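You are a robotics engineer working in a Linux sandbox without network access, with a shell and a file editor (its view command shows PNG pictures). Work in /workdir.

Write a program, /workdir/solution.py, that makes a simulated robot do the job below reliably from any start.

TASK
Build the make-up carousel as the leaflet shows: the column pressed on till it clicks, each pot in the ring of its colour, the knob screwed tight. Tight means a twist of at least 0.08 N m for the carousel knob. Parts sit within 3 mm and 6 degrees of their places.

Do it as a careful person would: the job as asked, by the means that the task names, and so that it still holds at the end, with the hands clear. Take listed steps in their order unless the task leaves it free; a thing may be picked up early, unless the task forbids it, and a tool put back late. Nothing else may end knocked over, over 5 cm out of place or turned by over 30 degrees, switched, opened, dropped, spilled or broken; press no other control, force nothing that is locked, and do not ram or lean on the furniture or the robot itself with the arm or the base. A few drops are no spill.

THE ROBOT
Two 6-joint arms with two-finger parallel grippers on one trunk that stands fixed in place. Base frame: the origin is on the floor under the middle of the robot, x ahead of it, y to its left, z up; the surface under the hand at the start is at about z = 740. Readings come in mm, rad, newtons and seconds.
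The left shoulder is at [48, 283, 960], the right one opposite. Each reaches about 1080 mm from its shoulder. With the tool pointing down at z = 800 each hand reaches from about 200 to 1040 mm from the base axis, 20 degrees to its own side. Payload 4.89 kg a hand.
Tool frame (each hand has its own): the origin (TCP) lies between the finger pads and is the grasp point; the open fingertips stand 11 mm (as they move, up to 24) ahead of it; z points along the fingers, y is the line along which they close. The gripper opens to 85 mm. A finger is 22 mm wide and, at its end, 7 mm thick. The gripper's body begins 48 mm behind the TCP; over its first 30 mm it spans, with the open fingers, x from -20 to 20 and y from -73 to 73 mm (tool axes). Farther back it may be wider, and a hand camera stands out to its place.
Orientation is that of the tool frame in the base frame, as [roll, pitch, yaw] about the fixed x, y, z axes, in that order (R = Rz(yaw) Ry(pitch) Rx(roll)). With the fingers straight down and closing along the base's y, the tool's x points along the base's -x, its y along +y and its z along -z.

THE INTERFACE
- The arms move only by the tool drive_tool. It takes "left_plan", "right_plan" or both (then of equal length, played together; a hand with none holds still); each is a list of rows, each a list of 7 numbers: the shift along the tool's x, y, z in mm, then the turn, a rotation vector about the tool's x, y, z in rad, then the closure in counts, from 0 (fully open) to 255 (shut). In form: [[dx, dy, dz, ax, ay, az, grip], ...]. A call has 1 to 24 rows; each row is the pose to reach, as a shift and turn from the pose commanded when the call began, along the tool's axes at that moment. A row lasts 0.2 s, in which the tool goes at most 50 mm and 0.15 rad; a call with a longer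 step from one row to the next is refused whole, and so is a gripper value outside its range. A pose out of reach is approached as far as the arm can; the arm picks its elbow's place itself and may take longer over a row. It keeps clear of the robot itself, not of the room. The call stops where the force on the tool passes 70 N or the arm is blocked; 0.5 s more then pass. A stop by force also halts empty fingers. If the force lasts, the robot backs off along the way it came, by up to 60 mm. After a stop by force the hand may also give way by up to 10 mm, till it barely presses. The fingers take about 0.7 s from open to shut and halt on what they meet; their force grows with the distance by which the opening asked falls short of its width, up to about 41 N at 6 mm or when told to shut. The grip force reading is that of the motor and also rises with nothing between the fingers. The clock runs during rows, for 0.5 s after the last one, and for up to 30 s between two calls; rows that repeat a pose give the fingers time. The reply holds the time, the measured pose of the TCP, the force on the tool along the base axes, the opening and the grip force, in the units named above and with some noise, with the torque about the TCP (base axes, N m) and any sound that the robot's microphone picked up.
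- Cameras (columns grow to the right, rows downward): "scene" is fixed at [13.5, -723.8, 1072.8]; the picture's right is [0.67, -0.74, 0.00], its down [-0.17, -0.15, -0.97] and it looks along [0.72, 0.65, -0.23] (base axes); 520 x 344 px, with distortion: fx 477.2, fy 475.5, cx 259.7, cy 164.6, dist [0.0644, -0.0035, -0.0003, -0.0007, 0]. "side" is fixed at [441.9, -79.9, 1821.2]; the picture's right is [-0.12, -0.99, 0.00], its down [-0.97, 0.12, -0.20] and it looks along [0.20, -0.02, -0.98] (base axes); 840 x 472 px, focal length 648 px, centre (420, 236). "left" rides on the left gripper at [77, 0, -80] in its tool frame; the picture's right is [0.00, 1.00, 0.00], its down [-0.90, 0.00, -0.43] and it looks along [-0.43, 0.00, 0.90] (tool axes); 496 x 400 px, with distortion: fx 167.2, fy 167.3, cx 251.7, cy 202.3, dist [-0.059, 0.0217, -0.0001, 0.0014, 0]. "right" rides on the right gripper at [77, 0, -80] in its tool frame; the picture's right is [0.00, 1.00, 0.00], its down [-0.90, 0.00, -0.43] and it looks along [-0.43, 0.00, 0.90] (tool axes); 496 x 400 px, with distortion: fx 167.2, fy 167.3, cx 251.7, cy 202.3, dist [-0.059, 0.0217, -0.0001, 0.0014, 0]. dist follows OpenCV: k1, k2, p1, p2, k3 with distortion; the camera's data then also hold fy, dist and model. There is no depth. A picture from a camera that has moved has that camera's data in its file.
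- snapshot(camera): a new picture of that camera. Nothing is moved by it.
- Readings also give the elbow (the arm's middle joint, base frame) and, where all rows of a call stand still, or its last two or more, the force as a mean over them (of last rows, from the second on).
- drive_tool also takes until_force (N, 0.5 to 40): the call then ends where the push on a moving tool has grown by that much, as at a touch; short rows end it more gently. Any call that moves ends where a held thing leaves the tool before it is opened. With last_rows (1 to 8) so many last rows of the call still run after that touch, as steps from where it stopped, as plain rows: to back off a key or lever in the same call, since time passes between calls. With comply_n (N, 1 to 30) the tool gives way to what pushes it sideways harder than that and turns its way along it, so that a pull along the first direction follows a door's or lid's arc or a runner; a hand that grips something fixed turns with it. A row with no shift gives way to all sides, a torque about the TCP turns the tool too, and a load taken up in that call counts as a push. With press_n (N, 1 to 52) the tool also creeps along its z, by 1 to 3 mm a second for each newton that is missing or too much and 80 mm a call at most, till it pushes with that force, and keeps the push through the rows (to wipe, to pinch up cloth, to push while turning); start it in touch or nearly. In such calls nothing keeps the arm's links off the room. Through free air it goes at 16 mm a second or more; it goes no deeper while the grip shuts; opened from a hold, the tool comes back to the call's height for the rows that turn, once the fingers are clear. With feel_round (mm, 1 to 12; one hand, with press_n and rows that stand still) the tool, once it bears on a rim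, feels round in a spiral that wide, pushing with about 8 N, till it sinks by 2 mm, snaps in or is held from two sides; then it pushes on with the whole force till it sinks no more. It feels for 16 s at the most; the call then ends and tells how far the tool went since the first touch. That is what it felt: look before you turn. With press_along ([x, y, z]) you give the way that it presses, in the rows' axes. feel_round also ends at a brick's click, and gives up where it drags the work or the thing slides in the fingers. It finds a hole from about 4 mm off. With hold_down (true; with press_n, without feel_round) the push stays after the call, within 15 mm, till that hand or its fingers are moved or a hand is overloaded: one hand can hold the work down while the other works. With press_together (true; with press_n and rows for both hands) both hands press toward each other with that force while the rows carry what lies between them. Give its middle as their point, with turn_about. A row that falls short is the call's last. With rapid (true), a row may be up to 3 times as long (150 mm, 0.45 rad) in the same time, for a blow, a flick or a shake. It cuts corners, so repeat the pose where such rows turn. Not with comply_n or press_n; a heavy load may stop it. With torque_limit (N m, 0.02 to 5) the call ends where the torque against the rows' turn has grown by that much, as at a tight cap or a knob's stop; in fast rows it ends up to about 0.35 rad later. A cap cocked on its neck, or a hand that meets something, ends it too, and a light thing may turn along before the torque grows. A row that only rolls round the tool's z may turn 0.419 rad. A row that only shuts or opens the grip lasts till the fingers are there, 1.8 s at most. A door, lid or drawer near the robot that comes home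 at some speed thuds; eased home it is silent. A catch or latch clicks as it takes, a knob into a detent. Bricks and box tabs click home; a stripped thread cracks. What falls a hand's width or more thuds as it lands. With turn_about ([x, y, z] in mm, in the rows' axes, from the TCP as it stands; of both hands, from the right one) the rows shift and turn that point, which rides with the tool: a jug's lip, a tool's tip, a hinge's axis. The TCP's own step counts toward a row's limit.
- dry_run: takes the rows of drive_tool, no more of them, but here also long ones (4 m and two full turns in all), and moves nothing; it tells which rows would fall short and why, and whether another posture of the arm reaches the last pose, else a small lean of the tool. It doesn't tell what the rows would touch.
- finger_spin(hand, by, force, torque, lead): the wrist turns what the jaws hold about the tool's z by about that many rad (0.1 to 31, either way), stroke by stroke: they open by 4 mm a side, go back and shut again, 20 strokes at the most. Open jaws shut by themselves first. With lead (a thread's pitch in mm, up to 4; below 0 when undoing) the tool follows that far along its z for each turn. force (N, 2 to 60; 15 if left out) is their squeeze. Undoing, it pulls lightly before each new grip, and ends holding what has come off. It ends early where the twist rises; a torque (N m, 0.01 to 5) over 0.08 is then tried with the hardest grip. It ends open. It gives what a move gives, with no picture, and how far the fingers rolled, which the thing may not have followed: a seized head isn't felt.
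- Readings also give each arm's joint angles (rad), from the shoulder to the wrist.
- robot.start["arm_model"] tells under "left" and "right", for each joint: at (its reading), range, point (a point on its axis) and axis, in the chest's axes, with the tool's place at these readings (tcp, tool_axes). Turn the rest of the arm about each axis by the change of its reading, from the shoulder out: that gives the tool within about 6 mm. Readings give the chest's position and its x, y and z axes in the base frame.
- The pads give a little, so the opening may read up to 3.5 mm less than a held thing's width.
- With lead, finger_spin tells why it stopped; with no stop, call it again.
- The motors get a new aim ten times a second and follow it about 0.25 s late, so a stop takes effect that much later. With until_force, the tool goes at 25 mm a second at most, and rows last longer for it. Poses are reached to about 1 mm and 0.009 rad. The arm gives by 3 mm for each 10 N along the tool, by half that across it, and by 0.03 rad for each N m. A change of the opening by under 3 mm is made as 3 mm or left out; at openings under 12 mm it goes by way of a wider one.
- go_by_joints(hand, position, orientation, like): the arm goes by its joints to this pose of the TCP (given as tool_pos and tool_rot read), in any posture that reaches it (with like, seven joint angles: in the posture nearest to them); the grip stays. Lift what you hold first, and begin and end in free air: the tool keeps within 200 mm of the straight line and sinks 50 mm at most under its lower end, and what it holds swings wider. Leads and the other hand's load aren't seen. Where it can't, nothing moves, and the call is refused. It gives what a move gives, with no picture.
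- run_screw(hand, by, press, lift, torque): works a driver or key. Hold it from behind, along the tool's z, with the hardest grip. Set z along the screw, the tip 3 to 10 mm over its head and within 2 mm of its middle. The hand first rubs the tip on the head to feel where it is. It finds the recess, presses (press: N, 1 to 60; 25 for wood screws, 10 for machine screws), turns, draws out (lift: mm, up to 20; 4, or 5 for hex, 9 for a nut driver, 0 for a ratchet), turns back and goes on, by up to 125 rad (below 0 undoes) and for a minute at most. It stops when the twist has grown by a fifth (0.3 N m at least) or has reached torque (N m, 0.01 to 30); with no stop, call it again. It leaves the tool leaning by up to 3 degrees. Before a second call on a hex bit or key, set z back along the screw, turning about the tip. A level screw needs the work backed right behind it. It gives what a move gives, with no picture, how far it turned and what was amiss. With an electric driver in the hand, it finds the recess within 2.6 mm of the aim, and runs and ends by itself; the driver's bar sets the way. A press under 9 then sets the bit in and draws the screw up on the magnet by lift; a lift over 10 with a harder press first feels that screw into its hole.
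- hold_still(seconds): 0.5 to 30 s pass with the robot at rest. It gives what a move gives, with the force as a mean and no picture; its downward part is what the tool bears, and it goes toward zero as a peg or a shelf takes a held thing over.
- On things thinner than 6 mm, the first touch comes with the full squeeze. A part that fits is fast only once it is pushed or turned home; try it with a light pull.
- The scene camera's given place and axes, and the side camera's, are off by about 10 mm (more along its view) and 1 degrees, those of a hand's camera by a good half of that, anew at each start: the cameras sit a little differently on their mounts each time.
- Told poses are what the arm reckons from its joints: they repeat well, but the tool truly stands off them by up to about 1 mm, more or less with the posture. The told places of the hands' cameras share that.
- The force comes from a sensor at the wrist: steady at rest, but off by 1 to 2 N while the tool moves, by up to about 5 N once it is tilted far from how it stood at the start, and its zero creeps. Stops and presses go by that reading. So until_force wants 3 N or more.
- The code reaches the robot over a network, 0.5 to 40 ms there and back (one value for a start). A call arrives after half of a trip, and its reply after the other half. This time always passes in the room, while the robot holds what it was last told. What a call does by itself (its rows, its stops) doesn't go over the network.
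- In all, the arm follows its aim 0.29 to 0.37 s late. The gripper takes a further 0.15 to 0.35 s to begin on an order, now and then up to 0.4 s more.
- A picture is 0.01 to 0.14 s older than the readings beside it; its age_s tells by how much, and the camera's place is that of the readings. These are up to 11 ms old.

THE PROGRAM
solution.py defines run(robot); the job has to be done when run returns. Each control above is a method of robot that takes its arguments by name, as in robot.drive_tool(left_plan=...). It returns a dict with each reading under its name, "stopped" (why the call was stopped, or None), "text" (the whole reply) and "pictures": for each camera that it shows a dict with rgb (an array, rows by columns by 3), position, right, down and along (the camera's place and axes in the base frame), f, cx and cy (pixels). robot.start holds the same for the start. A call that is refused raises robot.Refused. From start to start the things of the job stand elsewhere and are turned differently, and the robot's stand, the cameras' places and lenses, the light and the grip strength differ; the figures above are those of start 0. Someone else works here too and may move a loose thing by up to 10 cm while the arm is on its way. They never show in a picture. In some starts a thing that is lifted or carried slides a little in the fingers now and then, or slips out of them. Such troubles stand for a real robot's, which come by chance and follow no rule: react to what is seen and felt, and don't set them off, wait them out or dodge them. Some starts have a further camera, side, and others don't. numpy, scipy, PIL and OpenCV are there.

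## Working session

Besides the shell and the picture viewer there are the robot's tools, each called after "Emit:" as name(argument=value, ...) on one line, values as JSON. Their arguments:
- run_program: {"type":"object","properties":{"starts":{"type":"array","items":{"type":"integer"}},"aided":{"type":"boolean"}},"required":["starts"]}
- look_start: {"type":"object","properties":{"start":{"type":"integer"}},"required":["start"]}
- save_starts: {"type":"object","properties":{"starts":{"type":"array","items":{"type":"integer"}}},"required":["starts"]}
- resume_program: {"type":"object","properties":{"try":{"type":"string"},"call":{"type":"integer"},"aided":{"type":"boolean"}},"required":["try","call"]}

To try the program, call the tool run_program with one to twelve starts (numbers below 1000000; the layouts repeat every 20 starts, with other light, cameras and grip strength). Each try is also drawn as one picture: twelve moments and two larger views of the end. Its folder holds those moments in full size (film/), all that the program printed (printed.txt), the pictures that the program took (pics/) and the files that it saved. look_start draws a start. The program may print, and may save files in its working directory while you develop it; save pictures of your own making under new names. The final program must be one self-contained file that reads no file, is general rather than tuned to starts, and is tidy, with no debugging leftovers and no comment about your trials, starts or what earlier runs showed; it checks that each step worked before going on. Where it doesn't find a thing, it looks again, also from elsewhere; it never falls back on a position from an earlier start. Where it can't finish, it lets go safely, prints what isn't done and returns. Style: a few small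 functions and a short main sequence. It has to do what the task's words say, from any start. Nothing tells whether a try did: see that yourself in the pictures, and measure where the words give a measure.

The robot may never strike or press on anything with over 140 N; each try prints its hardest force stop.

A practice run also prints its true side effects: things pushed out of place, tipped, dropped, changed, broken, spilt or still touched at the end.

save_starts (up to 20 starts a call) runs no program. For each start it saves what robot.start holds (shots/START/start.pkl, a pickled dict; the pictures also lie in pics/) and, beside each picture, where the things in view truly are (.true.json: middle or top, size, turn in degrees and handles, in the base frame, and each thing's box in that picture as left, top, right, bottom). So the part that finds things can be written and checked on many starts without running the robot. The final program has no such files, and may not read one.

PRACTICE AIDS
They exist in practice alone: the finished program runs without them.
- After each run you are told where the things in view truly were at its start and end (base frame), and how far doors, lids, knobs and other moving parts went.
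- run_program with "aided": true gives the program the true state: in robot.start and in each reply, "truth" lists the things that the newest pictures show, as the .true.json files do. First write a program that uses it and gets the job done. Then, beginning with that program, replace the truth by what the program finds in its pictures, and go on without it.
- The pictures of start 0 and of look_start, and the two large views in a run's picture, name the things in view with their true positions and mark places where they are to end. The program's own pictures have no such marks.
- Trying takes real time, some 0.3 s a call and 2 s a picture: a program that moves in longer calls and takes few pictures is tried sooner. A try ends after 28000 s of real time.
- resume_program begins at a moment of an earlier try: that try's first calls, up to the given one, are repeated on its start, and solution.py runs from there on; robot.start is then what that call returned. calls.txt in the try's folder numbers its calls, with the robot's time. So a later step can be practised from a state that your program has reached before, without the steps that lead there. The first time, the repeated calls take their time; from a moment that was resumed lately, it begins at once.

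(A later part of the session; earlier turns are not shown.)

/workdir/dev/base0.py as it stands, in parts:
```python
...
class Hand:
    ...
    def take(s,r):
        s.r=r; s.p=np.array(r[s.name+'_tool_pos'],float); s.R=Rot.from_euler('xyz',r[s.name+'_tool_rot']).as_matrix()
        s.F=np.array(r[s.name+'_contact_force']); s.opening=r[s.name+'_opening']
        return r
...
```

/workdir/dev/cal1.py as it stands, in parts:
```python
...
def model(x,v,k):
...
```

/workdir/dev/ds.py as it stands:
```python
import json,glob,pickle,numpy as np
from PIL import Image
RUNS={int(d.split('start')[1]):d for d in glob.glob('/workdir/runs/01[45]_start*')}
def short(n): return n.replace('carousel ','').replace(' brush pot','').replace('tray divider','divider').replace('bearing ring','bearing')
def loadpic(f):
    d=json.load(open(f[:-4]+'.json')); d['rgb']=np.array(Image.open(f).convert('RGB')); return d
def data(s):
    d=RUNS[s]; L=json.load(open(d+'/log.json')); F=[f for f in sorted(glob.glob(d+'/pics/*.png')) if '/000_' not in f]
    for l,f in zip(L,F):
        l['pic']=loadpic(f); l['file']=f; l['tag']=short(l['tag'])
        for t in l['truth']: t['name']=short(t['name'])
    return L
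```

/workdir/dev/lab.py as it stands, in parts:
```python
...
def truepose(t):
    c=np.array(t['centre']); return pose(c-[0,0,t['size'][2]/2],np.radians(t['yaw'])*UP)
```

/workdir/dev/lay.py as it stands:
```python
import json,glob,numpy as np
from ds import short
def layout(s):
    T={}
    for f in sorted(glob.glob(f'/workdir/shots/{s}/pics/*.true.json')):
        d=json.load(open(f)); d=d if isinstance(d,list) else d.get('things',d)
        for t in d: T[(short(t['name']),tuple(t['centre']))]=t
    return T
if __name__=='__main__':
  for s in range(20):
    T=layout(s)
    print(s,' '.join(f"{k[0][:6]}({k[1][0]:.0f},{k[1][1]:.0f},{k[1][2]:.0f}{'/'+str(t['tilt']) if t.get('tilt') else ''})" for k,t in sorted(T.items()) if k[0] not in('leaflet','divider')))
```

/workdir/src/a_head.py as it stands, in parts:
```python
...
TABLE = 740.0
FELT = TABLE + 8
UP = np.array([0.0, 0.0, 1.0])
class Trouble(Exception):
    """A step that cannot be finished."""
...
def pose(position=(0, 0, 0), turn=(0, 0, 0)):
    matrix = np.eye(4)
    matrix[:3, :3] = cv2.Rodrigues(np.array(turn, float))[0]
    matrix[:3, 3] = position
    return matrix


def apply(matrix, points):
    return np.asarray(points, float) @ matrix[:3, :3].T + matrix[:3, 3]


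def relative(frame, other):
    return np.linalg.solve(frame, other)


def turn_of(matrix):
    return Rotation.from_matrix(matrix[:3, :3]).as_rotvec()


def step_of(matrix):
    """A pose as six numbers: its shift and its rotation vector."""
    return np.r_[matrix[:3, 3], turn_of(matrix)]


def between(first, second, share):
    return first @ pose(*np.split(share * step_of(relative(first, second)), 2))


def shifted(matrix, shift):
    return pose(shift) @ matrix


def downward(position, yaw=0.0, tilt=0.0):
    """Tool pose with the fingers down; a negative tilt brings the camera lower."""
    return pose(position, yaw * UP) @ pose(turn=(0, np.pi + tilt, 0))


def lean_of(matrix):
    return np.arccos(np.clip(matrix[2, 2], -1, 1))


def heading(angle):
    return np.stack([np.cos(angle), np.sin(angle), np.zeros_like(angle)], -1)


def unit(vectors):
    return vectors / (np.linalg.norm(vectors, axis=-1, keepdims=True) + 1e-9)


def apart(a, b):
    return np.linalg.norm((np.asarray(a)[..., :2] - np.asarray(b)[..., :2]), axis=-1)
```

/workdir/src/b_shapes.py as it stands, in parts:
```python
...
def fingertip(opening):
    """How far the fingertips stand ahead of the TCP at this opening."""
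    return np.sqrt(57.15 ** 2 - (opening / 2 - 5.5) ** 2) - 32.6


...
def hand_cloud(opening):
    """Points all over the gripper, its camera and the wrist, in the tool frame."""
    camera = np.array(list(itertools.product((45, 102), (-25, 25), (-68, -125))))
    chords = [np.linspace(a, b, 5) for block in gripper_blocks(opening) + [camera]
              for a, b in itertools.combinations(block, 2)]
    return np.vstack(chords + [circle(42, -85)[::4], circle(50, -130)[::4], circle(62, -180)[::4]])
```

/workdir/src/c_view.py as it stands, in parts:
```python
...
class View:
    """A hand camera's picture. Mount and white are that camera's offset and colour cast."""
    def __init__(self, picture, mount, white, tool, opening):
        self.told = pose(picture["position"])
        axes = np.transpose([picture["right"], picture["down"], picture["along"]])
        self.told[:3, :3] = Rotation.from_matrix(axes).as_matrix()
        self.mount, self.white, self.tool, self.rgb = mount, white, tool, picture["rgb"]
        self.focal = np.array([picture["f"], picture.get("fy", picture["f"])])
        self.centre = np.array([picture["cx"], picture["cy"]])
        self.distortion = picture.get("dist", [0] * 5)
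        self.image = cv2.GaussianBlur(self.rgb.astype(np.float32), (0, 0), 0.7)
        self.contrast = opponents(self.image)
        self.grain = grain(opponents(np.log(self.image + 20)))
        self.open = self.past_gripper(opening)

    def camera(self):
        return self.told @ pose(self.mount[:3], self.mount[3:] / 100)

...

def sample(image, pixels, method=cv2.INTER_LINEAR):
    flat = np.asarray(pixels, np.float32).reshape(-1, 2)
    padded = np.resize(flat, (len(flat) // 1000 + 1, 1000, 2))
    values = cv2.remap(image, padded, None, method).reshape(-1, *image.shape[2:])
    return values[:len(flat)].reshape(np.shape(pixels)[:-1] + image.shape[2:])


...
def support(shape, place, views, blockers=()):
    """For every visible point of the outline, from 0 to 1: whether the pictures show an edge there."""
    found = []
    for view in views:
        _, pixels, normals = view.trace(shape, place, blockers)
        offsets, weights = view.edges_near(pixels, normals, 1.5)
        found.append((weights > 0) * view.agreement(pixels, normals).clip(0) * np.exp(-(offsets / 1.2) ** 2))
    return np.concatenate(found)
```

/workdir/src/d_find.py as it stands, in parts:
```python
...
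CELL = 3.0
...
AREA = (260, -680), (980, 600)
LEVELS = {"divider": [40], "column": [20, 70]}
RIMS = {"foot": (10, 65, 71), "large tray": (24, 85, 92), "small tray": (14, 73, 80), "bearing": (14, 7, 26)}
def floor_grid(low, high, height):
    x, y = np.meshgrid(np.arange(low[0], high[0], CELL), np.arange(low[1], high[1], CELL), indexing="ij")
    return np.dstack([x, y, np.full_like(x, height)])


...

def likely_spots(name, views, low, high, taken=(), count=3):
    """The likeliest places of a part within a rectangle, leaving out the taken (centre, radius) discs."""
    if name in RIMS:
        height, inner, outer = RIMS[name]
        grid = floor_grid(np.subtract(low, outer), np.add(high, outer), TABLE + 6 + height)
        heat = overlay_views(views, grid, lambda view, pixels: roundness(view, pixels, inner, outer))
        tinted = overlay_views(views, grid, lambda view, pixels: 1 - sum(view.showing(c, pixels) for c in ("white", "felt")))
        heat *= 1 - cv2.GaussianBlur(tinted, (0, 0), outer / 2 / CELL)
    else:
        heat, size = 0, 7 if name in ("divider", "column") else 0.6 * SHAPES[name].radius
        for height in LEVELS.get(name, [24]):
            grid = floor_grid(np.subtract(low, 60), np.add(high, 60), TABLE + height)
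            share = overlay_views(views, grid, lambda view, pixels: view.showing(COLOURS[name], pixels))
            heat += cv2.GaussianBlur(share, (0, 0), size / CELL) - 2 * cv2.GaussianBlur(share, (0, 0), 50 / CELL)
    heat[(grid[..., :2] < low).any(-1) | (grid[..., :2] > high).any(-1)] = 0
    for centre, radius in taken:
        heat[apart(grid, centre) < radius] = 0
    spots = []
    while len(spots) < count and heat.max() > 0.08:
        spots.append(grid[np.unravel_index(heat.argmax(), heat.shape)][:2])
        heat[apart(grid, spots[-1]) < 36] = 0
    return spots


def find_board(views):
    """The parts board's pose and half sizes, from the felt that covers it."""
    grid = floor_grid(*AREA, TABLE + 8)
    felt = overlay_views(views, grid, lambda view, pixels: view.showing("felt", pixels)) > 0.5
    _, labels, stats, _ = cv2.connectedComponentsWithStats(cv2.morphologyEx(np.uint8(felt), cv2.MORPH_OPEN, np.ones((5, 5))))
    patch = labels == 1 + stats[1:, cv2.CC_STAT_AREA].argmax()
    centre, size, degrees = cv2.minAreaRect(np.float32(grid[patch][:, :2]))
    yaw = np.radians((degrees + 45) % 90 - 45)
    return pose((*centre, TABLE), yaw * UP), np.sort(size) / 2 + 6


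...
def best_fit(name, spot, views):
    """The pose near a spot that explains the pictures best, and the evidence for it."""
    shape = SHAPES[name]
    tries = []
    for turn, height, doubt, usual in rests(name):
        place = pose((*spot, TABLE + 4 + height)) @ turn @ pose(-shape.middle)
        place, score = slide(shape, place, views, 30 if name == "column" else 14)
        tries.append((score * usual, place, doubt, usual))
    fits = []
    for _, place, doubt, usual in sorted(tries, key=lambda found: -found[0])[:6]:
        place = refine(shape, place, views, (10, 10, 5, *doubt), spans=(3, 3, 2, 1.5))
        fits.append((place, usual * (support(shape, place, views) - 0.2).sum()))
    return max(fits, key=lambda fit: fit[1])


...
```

```bash
cd /workdir; python3 - <<'E'
p='src/a_head.py'; s=open(p).read()
s=s.replace('''def apply(matrix''','''def frame(position, axes):
    return pose(position, Rotation.from_matrix(np.transpose(axes)).as_rotvec())


def apply(matrix''')
open(p,'w').write(s)
p='src/c_view.py'; s=open(p).read()
s=s.replace('''        self.told = pose(picture["position"])
        axes = np.transpose([picture["right"], picture["down"], picture["along"]])
        self.told[:3, :3] = Rotation.from_matrix(axes).as_matrix()
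        self.mount, self.white, self.tool, self.rgb = mount, white, tool, picture["rgb"]
''','''        self.told = frame(picture["position"], [picture["right"], picture["down"], picture["along"]])
        self.mount, self.white, self.tool, self.rgb = mount, white, tool, picture["rgb"]
''')
s=s.replace('''def sample(image''','''def colour_cast(views):
    """The colour of the brightest things in these pictures, which are white."""
    pixels = np.vstack([view.image[::4, ::4].reshape(-1, 3) for view in views])
    white = pixels[pixels[:, 2] >= np.percentile(pixels[:, 2], 98)].mean(0) * (0.99, 1, 1.01)
    return white / white.mean()


def sample(image''')
s=s.replace('''    """For every visible point of the outline, from 0 to 1: whether the pictures show an edge there."""
    found = []
''','''    """For every visible point of the outline, from 0 to 1: whether the pictures show an edge there."""
    found = [[0.0]]
''')
open(p,'w').write(s)
p='src/d_find.py'; s=open(p).read()
s=s.replace('''def likely_spots(name, views, low, high, taken=(), count=3):''','''def likely_spots(name, views, low, high, level, taken=(), count=3):''')
s=s.replace("np.add(high, outer), TABLE + 6 + height)","np.add(high, outer), level + height)")
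s=s.replace("np.add(high, 60), TABLE + height)","np.add(high, 60), level + height)")
s=s.replace('LEVELS = {"divider": [40], "column": [20, 70]}','LEVELS = {"divider": [34], "column": [14, 64]}').replace("LEVELS.get(name, [24])","LEVELS.get(name, [18])")
s=s.replace("spots.append(grid[np.unravel_index(heat.argmax(), heat.shape)][:2])","spots.append(np.r_[grid[np.unravel_index(heat.argmax(), heat.shape)][:2], level])")
s=s.replace("place = pose((*spot, TABLE + 4 + height)) @ turn","place = pose(spot + height * UP) @ turn")
s=s.replace("grid = floor_grid(*AREA, TABLE + 8)","grid = floor_grid(*AREA, FELT)")
open(p,'w').write(s)
E
cat > src/e_hand.py <<'E'


# ---------------------------------------------------------------- one arm

ELBOW_UP = (0, 0.5, 0, 1.5, 2, 1.57, 0)
WRIST_LEVEL = (0.3, 0.6, 0, 2.2, 1.2, -1.36, 0)


class Hand:
    """An arm with its gripper and camera. Aim is the commanded pose of the tool, tool the measured one."""

    def __init__(self, robot, name):
        self.robot, self.name, self.side = robot, name, 1 if name == "left" else -1
        self.model = {key: np.array(value, float) for key, value in robot.start["arm_model"][name].items()}
        self.chest = frame(robot.start["chest position"], robot.start["chest axes"])
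        self.flange = frame(self.model["tcp"], self.model["tool_axes"])
        self.base = apply(self.chest, self.model["point"][0])
        self.home = downward((430, self.side * 480, 1050))
        self.mount, self.white = np.zeros(6), np.ones(3)
        self.closure, self.load, self.held = 0, None, None
        self.read(robot.start)

    def read(self, reply):
        self.reply = reply
        self.tool = self.aim = pose(self.reading("tool_pos"), Rotation.from_euler("xyz", self.reading("tool_rot")).as_rotvec())
        self.opening = self.reading("opening")

    def reading(self, key):
        return np.array(self.reply[f"{self.name}_{key}"], float)

    def forward(self, joints):
        """The tool's pose at these joint angles, and a point and the axis of each joint."""
        link, points, axes = self.chest, [], []
        for point, axis, angle in zip(self.model["point"], self.model["axis"], joints - self.model["at"]):
            points.append(apply(link, point))
            axes.append(link[:3, :3] @ axis)
            link = link @ pose(point, axis * angle) @ pose(-point)
        return link @ self.flange, np.array(points), np.array(axes)

    def solve(self, target, posture=ELBOW_UP):
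        """Joint angles for a tool pose, well inside the arm's limits and above the table, or None."""
        joints = np.array(posture, float)
        for _ in range(40):
            tool, points, axes = self.forward(joints)
            error = np.r_[target[:3, 3] - tool[:3, 3], 200 * turn_of(target @ tool.T)]
            if np.linalg.norm(error) < 0.5:
                easy = 0.35 < joints[3] < 2.75 and abs(np.sin(joints[5])) > 0.35 and abs(joints[6]) < 2.9
                return joints if easy and points[4:6, 2].min() > TABLE + 110 else None
            rates = np.c_[np.cross(axes, tool[:3, 3] - points), 200 * axes].T
            change = rates.T @ np.linalg.solve(rates @ rates.T + 100 * np.eye(6), error)
            joints = np.clip(joints + change * min(1, 0.4 / abs(change).max()), *self.model["range"].T)
        return None

    def reaches(self, *targets):
        return all(self.solve(target) is not None for target in targets)

    def within_reach(self, target):
        """The pose itself, or the nearest one toward the arm's base that it can take."""
        for distance in range(0, 300, 15):
            nearer = shifted(target, distance * unit((self.base - target[:3, 3]) * (1, 1, 0)))
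            if self.reaches(nearer):
                return nearer
        raise Trouble(f"the {self.name} arm cannot reach far enough")

    def halfway(self, target):
        """The pose halfway to a target, turned the way round that the wrist allows."""
        middle, joints = between(self.aim, target, 0.5), self.solve(target)
        if joints is not None and np.linalg.norm(turn_of(relative(self.aim, target))) + abs(joints - self.reading("joint angles"))[6] > 1:
            middle[:3, :3] = self.forward((joints + self.reading("joint angles")) / 2)[0][:3, :3]
        return middle

    def cloud(self):
        """Points on the hand and on what it holds, in the tool frame."""
        load = [apply(self.held, self.load.shape.cloud[::5])] if self.load else []
        return np.vstack([hand_cloud(self.opening)] + load)

    def drive(self, steps, **options):
        rows = [[*map(float, step), self.closure] for step in steps]
        self.read(self.robot.drive_tool(**{f"{self.name}_plan": rows}, **options))
        if self.load and self.opening < self.load.width - 3:
            part, self.load = self.load, None
            part.place = pose((*(self.tool @ self.held)[:2, 3], FELT))
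            raise Trouble(f"the {part.kind} slipped out of the fingers")

    def move(self, *waypoints, pace=45, **options):
        """Drive through the waypoints in straight lines. False where a touch or a limit ended that early."""
        path = []
        for start, end in zip((self.aim, *waypoints), waypoints):
            shift, turn = np.linalg.norm(np.split(step_of(relative(start, end)), 2), axis=1)
            count = int(max(shift / pace, turn / 0.13)) + 1
            path += [between(start, end, share) for share in np.arange(1, count + 1) / count] + [end]
        for first in range(0, len(path), 22):
            start, rows = self.aim, path[first:first + 22]
            self.drive([step_of(relative(start, row)) for row in rows + rows[-1:]], **options)
            if self.reply["stopped"] or np.linalg.norm(rows[-1][:3, 3] - self.tool[:3, 3]) > 5:
                return False
            self.aim = between(rows[-1], self.tool, 0.3)
        return True

    def go(self, *waypoints, **options):
        if not self.move(*waypoints, **options):
            raise Trouble(f"the {self.name} hand was stopped on its way")

    def stay(self, rows=1, **options):
        aim = self.aim
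        self.drive(np.zeros((rows, 6)), **options)
        if not options:
            self.aim = aim

    def set_opening(self, opening):
        self.closure = int(255 * np.clip(1 - opening / 85, 0, 1))
        self.stay()

    def press(self, force, rows=10, **options):
        """Push straight down with this force."""
        self.stay(rows, press_n=force, press_along=list(map(float, -self.tool[2, :3])), **options)

    def view(self):
        picture = self.robot.snapshot(camera=self.name)["pictures"][self.name]
        return View(picture, self.mount, self.white, self.tool, self.opening)
E
cat > src/f_table.py <<'E'


# ---------------------------------------------------------------- what is known of the table

GRIPS = {  # height at which a part is gripped, how far the fingertips pass it, and the width there
    "foot": (42, 9, 16), "bearing": (8, 4.5, 50), "large tray": (30, 4, 32), "divider": (38, 10, 4),
    "column": (95, 18, 14), "small tray": (38, 12, 26), "knob": (21, 7, 32),
    **{pot: (SHAPES[pot].height - 10, 10, 2 * SHAPES[pot].radius) for pot in POTS},
}
SEATS = {  # what carries a part, and where on it
    "bearing": ("foot", (0, 0, 16)), "large tray": ("foot", (0, 0, 30)), "divider": ("large tray", (53, 0, 4)),
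    "column": ("large tray", (0, 0, 34)), "small tray": ("large tray", (0, 0, 109)), "knob": ("small tray", (0, 0, 59)),
}
FLOORS = {"foot": 13, "large tray": 4, "small tray": 4}
AROUND = [pose(turn=angle * UP) for angle in np.arange(24) * np.pi / 12]


class Part:
    def __init__(self, kind, place):
        self.kind, self.shape, self.place, self.fitted = kind, SHAPES[kind], place, False
        self.waist, self.bite, self.width = GRIPS[kind]

    @property
    def centre(self):
        return apply(self.place, self.shape.middle)

    def holds(self):
        """Tool poses in the part's frame that grip it from above with level jaws, each with its drawbacks."""
        upward = self.place[2, :3]
        level = 0 if self.kind == "divider" else np.arctan2(upward[1], upward[0])
        yaws = level + np.arange(0, 2 * np.pi, np.pi if self.kind == "divider" else np.pi / 12)
        for yaw, step, share in itertools.product(yaws, range(-11, 13), (1, 0.6, 0.3)):
            hold = downward(self.waist * UP, yaw, step * np.pi / 12) @ pose((share * self.bite - fingertip(self.width)) * UP)
            tool = self.place @ hold
            steep = np.pi - lean_of(tool)
            if steep < 1.15 and abs(tool[2, 1]) < 0.35 and (step == 0 or "tray" not in self.kind):
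                yield hold, 12 * steep + 25 * (1 - share) + 4 * min(abs(step), 2)


class Relief:
    """A height map of what stands on the table."""

    def __init__(self, points):
        self.heights = {0: np.full((500, 700), TABLE, np.float32)}
        np.maximum.at(self.heights[0], self.cells(points), points[:, 2])

    @staticmethod
    def cells(points):
        return tuple(np.clip(points[:, :2] / CELL + (0.5, 350.5), 0, (499, 699)).astype(int).T)

    def headroom(self, points, margin):
        """By how much the points are above everything that is within the margin of them sideways."""
        if margin not in self.heights:
            self.heights[margin] = cv2.dilate(self.heights[0], np.ones([2 * int(margin / CELL) + 1] * 2, np.uint8))
        return (points[:, 2] - self.heights[margin][self.cells(points)]).min()

    def crowding(self, points):
        """0 where the points are well clear, more the tighter it gets, infinite where they would touch."""
        if self.headroom(points, 3) < 1.5:
            return np.inf
        return sum(weight for margin, weight in ((6, 25), (9, 12), (15, 6), (24, 3)) if self.headroom(points, margin) < 1.5)


class Table:
    """The parts board, the leaflet behind it and the parts."""

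    def __init__(self, views):
        self.board, self.half = find_board(views)
        self.low, self.high = self.board[:2, 3] - (390, 560), self.board[:2, 3] + (185, 560)
        leaflet = floor_grid((185, -225), (400, 225), 0).reshape(-1, 3)
        leaflet[:, 2] = 1.4 * (leaflet[:, 0] - 185)
        felt = floor_grid(-self.half, self.half, FELT - TABLE).reshape(-1, 3)
        self.fixed = apply(self.board, np.vstack([leaflet, felt]))
        self.parts, self.holders = [], []

    def __getitem__(self, kind):
        return next(part for part in self.parts if part.kind == kind)

    def take_stock(self, views):
        """A first guess of where each part is. A part that isn't seen is put down at the board's middle."""
        for kind in SHAPES:
            count = 4 if kind == "divider" else 1
            spots = self.spots(kind, views, self.low, self.high, count=count)
            for spot in (spots + [self.board[:3, 3]] * count)[:count]:
                self.parts.append(Part(kind, pose((*spot[:2], FELT))))
        self.holders = [part.centre for part in self.parts if part.kind in ("divider", "column")]

    def spots(self, kind, views, low, high, level=TABLE + 5, without=None, count=3):
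        """Likely places of a part, apart from those of other parts that look like it."""
        alike = [part for part in self.parts if part is not without and COLOURS.get(part.kind) == COLOURS.get(kind)]
        taken = [(part.centre, 0.75 * part.shape.radius + 6) for part in alike if part.kind in COLOURS or not part.fitted]
        return likely_spots(kind, views, np.maximum(low, self.low), np.minimum(high, self.high), level, taken, count)

    def fitted(self):
        return [part for part in self.parts if part.fitted]

    def deck(self):
        """The topmost wide part of the carousel."""
        return [part for part in self.fitted() if part.kind in FLOORS][-1]

    def blockers(self, part):
        return [(other.shape, other.place) for other in self.fitted() if other is not part]

    def relief(self, without=None):
        return Relief(np.vstack([self.fixed] + [apply(part.place, part.shape.cloud) for part in self.parts if part is not without]))

    def levels(self, spot):
        """Heights of the surfaces near a spot that a part may rest on."""
        return [TABLE + 5] + [part.place[2, 3] + FLOORS[part.kind] for part in self.fitted()
                              if part.kind in FLOORS and apart(part.centre, spot) < part.shape.radius + 40]

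    def inside_board(self, points):
        return (self.half - abs(apply(np.linalg.inv(self.board), points)[..., :2])).min(-1)

    def free_spot(self, part, hands):
        """The place nearest to a part where it can stand level, with room round it and in easy reach."""
        grid = np.vstack([floor_grid(self.low + 90, self.high - 60, TABLE)[::3, ::3].reshape(-1, 3), part.centre])
        inside = self.inside_board(grid)
        grid[:, 2] = np.where(inside > 0, FELT, TABLE)
        wanted = 122 if part.kind == "foot" else part.shape.radius + 90
        others = [(other.centre, other.shape.radius - 30 * (other.kind == "bearing" and part.kind == "foot"))
                  for other in self.parts if other is not part and not (other.fitted and part.fitted)]
        gaps = np.min([apart(grid, centre) - radius for centre, radius in others + [(at, 15) for at in self.holders]], 0)
        reach = np.array([apart(grid, hand.base) for hand in hands])
        cost = apart(grid, part.centre) + 8 * (wanted - gaps).clip(0) + 4 * (abs(reach - 700) - 90).clip(0).sum(0)
        cost += 30 * ((55 if part.kind == "foot" else part.shape.radius + 35) - abs(inside)).clip(0)
        cost[-1] -= 80 * (part.kind == "foot")
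        return grid[cost.argmin()]
E
cat > dev/t_site.py <<'E'
exec(open('/workdir/dev/lab.py').read())
from lay import layout
class R: start=pickle.load(open('shots/0/start.pkl','rb'))
H=[Hand(R,n) for n in ('left','right')]
for s in range(20):
    L=layout(s); col=[t for k,t in L.items() if k[0]=='column'][0]; b=[t for k,t in L.items() if k[0]=='parts board']
    bc=b[0]['centre'] if b else (783,-168); by=np.radians(b[0]['yaw']) if b else 0
    find_board=lambda v:(pose((*bc[:2],TABLE),by*UP),np.array([160,360.]))
    T=Table(None); T.parts=[Part(k[0],truepose(t)) for k,t in L.items() if k[0] in SHAPES]; T.holders=[p.centre for p in T.parts if p.kind in('divider','column')]
    f=T['foot']; sp=T.free_spot(f,H)
    g=sorted((round(float(apart(p.centre,sp))),p.kind) for p in T.parts if p is not f)[:3]
    ok=[]
    for h in H:
      o=[]
      for skew in (-0.6,-0.3,0,0.3,0.6):
        d=(sp-h.base)*(1,1,0); d=heading(np.arctan2(d[1],d[0])-h.side*skew)
        lv=frame(sp+110*UP-10*d,[UP,np.cross(d,UP),d]); q=[h.solve(x,WRIST_LEVEL) for x in (lv,shifted(lv,-125*d),shifted(lv,-150*d+60*UP))]
        o.append(int(all(x is not None for x in q)))
      ok.append(o)
    print(s,f.centre[:2],'->',sp,'moved',round(float(apart(sp,f.centre))),'inside',round(T.inside_board(sp)),[round(float(apart(sp,h.base))) for h in H],g,ok)
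E
python3 dev/t_site.py
```

```text
0 [645. -39.] -> [645. -39. 748.] moved 0 inside 139 [743, 698] [(128, 'bearing'), (136, 'purple'), (145, 'divider')] [[1, 1, 1, 1, 1], [1, 1, 1, 1, 1]]
1 [606. -62.] -> [606. -62. 748.] moved 0 inside 158 [728, 653] [(159, 'bearing'), (185, 'divider'), (186, 'divider')] [[1, 1, 1, 1, 1], [1, 1, 1, 1, 0]]
2 [ 630. -194.] -> [ 610. -144.  748.] moved 54 inside 144 [788, 615] [(140, 'bearing'), (177, 'teal'), (215, 'column')] [[1, 1, 1, 1, 1], [1, 1, 0, 1, 0]]
3 [ 592. -174.] -> [ 609. -144.  748.] moved 34 inside 144 [787, 614] [(163, 'bearing'), (163, 'purple'), (181, 'divider')] [[1, 1, 1, 1, 1], [1, 1, 0, 1, 0]]
4 [603. -85.] -> [603. -85. 748.] moved 0 inside 141 [741, 638] [(163, 'teal'), (170, 'bearing'), (177, 'purple')] [[1, 1, 1, 1, 1], [1, 1, 1, 1, 0]]
5 [541. -79.] -> [541. -79. 748.] moved 0 inside 141 [693, 590] [(145, 'teal'), (168, 'bearing'), (188, 'purple')] [[1, 1, 1, 1, 0], [1, 1, 0, 0, 0]]
6 [593. -89.] -> [593. -89. 748.] moved 0 inside 78 [737, 627] [(150, 'divider'), (160, 'divider'), (175, 'purple')] [[1, 1, 1, 1, 1], [1, 1, 1, 1, 0]]
7 [ 472. -108.] -> [582. -62. 748.] moved 119 inside 89 [710, 633] [(104, 'bearing'), (132, 'purple'), (162, 'divider')] [[1, 1, 1, 1, 1], [1, 1, 1, 1, 0]]
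8 [573.  58.] -> [573.  58. 748.] moved 0 inside 142 [628, 701] [(129, 'bearing'), (148, 'teal'), (167, 'divider')] [[1, 1, 1, 1, 0], [1, 1, 1, 1, 0]]
9 [635. -60.] -> [636. -26. 748.] moved 34 inside 126 [728, 698] [(137, 'bearing'), (140, 'purple'), (154, 'divider')] [[1, 1, 1, 1, 1], [1, 1, 1, 1, 1]]
10 [682. -60.] -> [682. -60. 748.] moved 0 inside 160 [786, 719] [(120, 'bearing'), (157, 'divider'), (157, 'divider')] [[1, 1, 1, 1, 1], [1, 1, 1, 1, 1]]
11 [697. -46.] -> [686. -21. 748.] moved 27 inside 149 [766, 742] [(132, 'bearing'), (140, 'purple'), (155, 'divider')] [[1, 1, 1, 1, 1], [1, 1, 1, 1, 1]]
12 [615. -10.] -> [615. -10. 748.] moved 0 inside 135 [702, 690] [(124, 'bearing'), (186, 'divider'), (191, 'divider')] [[1, 1, 1, 1, 1], [1, 1, 1, 1, 0]]
13 [483. -65.] -> [532. -35. 748.] moved 57 inside 135 [656, 609] [(127, 'bearing'), (175, 'teal'), (201, 'column')] [[1, 1, 1, 1, 0], [1, 1, 0, 0, 0]]
14 [ 569. -114.] -> [ 569. -114.  748.] moved 0 inside 158 [738, 594] [(152, 'bearing'), (172, 'teal'), (219, 'divider')] [[1, 1, 1, 1, 1], [1, 1, 0, 0, 0]]
15 [551. -24.] -> [551. -24. 748.] moved 0 inside 146 [662, 631] [(146, 'teal'), (164, 'bearing'), (219, 'purple')] [[1, 1, 1, 1, 0], [1, 1, 1, 1, 0]]
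16 [ 744. -168.] -> [681. -80. 748.] moved 108 inside 58 [797, 708] [(133, 'bearing'), (138, 'column'), (193, 'knob')] [[1, 1, 1, 1, 1], [1, 1, 1, 1, 1]]
17 [686. -63.] -> [686. -63. 748.] moved 0 inside 138 [791, 721] [(156, 'teal'), (173, 'bearing'), (211, 'purple')] [[1, 1, 1, 1, 1], [1, 1, 1, 1, 1]]
18 [576. -68.] -> [576. -68. 748.] moved 0 inside 152 [710, 625] [(158, 'bearing'), (165, 'teal'), (215, 'divider')] [[1, 1, 1, 1, 1], [1, 1, 1, 1, 0]]
19 [ 506. -107.] -> [580. -97. 748.] moved 75 inside 158 [733, 612] [(117, 'bearing'), (182, 'divider'), (183, 'divider')] [[1, 1, 1, 1, 1], [1, 1, 0, 0, 0]]
```

```bash
cd /workdir; sed -i "s/by=np.radians(b\[0\]\['yaw'\]) if b else 0/by=np.radians((b[0]['yaw']+45)%90-45) if b else 0/" dev/t_site.py; python3 dev/t_site.py
```

```text
0 [645. -39.] -> [645. -39. 748.] moved 0 inside 130 [743, 698] [(128, 'bearing'), (136, 'purple'), (145, 'divider')] [[1, 1, 1, 1, 1], [1, 1, 1, 1, 1]]
1 [606. -62.] -> [606. -62. 748.] moved 0 inside 91 [728, 653] [(159, 'bearing'), (185, 'divider'), (186, 'divider')] [[1, 1, 1, 1, 1], [1, 1, 1, 1, 0]]
2 [ 630. -194.] -> [673. -72. 748.] moved 129 inside 58 [786, 705] [(124, 'bearing'), (138, 'column'), (218, 'divider')] [[1, 1, 1, 1, 1], [1, 1, 1, 1, 1]]
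3 [ 592. -174.] -> [ 609. -144.  748.] moved 34 inside 94 [787, 614] [(163, 'bearing'), (163, 'purple'), (181, 'divider')] [[1, 1, 1, 1, 1], [1, 1, 0, 1, 0]]
4 [603. -85.] -> [623. -88. 748.] moved 20 inside 58 [758, 654] [(154, 'teal'), (176, 'bearing'), (179, 'purple')] [[1, 1, 1, 1, 1], [1, 1, 1, 1, 0]]
5 [541. -79.] -> [568. -78. 748.] moved 27 inside 58 [711, 612] [(152, 'teal'), (168, 'bearing'), (180, 'purple')] [[1, 1, 1, 1, 1], [1, 1, 0, 0, 0]]
6 [593. -89.] -> [593. -89. 748.] moved 0 inside 126 [737, 627] [(150, 'divider'), (160, 'divider'), (175, 'purple')] [[1, 1, 1, 1, 1], [1, 1, 1, 1, 0]]
7 [ 472. -108.] -> [582. -62. 748.] moved 119 inside 113 [710, 633] [(104, 'bearing'), (132, 'purple'), (162, 'divider')] [[1, 1, 1, 1, 1], [1, 1, 1, 1, 0]]
8 [573.  58.] -> [573.  58. 748.] moved 0 inside 108 [628, 701] [(129, 'bearing'), (148, 'teal'), (167, 'divider')] [[1, 1, 1, 1, 0], [1, 1, 1, 1, 0]]
9 [635. -60.] -> [636. -26. 748.] moved 34 inside 121 [728, 698] [(137, 'bearing'), (140, 'purple'), (154, 'divider')] [[1, 1, 1, 1, 1], [1, 1, 1, 1, 1]]
10 [682. -60.] -> [682. -60. 748.] moved 0 inside 120 [786, 719] [(120, 'bearing'), (157, 'divider'), (157, 'divider')] [[1, 1, 1, 1, 1], [1, 1, 1, 1, 1]]
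11 [697. -46.] -> [686. -21. 748.] moved 27 inside 121 [766, 742] [(132, 'bearing'), (140, 'purple'), (155, 'divider')] [[1, 1, 1, 1, 1], [1, 1, 1, 1, 1]]
12 [615. -10.] -> [615. -10. 748.] moved 0 inside 89 [702, 690] [(124, 'bearing'), (186, 'divider'), (191, 'divider')] [[1, 1, 1, 1, 1], [1, 1, 1, 1, 0]]
13 [483. -65.] -> [532. -35. 748.] moved 57 inside 67 [656, 609] [(127, 'bearing'), (175, 'teal'), (201, 'column')] [[1, 1, 1, 1, 0], [1, 1, 0, 0, 0]]
14 [ 569. -114.] -> [ 569. -114.  748.] moved 0 inside 57 [738, 594] [(152, 'bearing'), (172, 'teal'), (219, 'divider')] [[1, 1, 1, 1, 1], [1, 1, 0, 0, 0]]
15 [551. -24.] -> [573. -12. 748.] moved 25 inside 58 [671, 655] [(153, 'bearing'), (155, 'teal'), (218, 'divider')] [[1, 1, 1, 1, 0], [1, 1, 1, 1, 0]]
16 [ 744. -168.] -> [681. -80. 748.] moved 108 inside 58 [797, 708] [(133, 'bearing'), (138, 'column'), (193, 'knob')] [[1, 1, 1, 1, 1], [1, 1, 1, 1, 1]]
17 [686. -63.] -> [686. -63. 748.] moved 0 inside 63 [791, 721] [(156, 'teal'), (173, 'bearing'), (211, 'purple')] [[1, 1, 1, 1, 1], [1, 1, 1, 1, 1]]
18 [576. -68.] -> [576. -68. 748.] moved 0 inside 61 [710, 625] [(158, 'bearing'), (165, 'teal'), (215, 'divider')] [[1, 1, 1, 1, 1], [1, 1, 1, 1, 0]]
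19 [ 506. -107.] -> [580. -97. 748.] moved 75 inside 94 [733, 612] [(117, 'bearing'), (182, 'divider'), (183, 'divider')] [[1, 1, 1, 1, 1], [1, 1, 0, 0, 0]]
```

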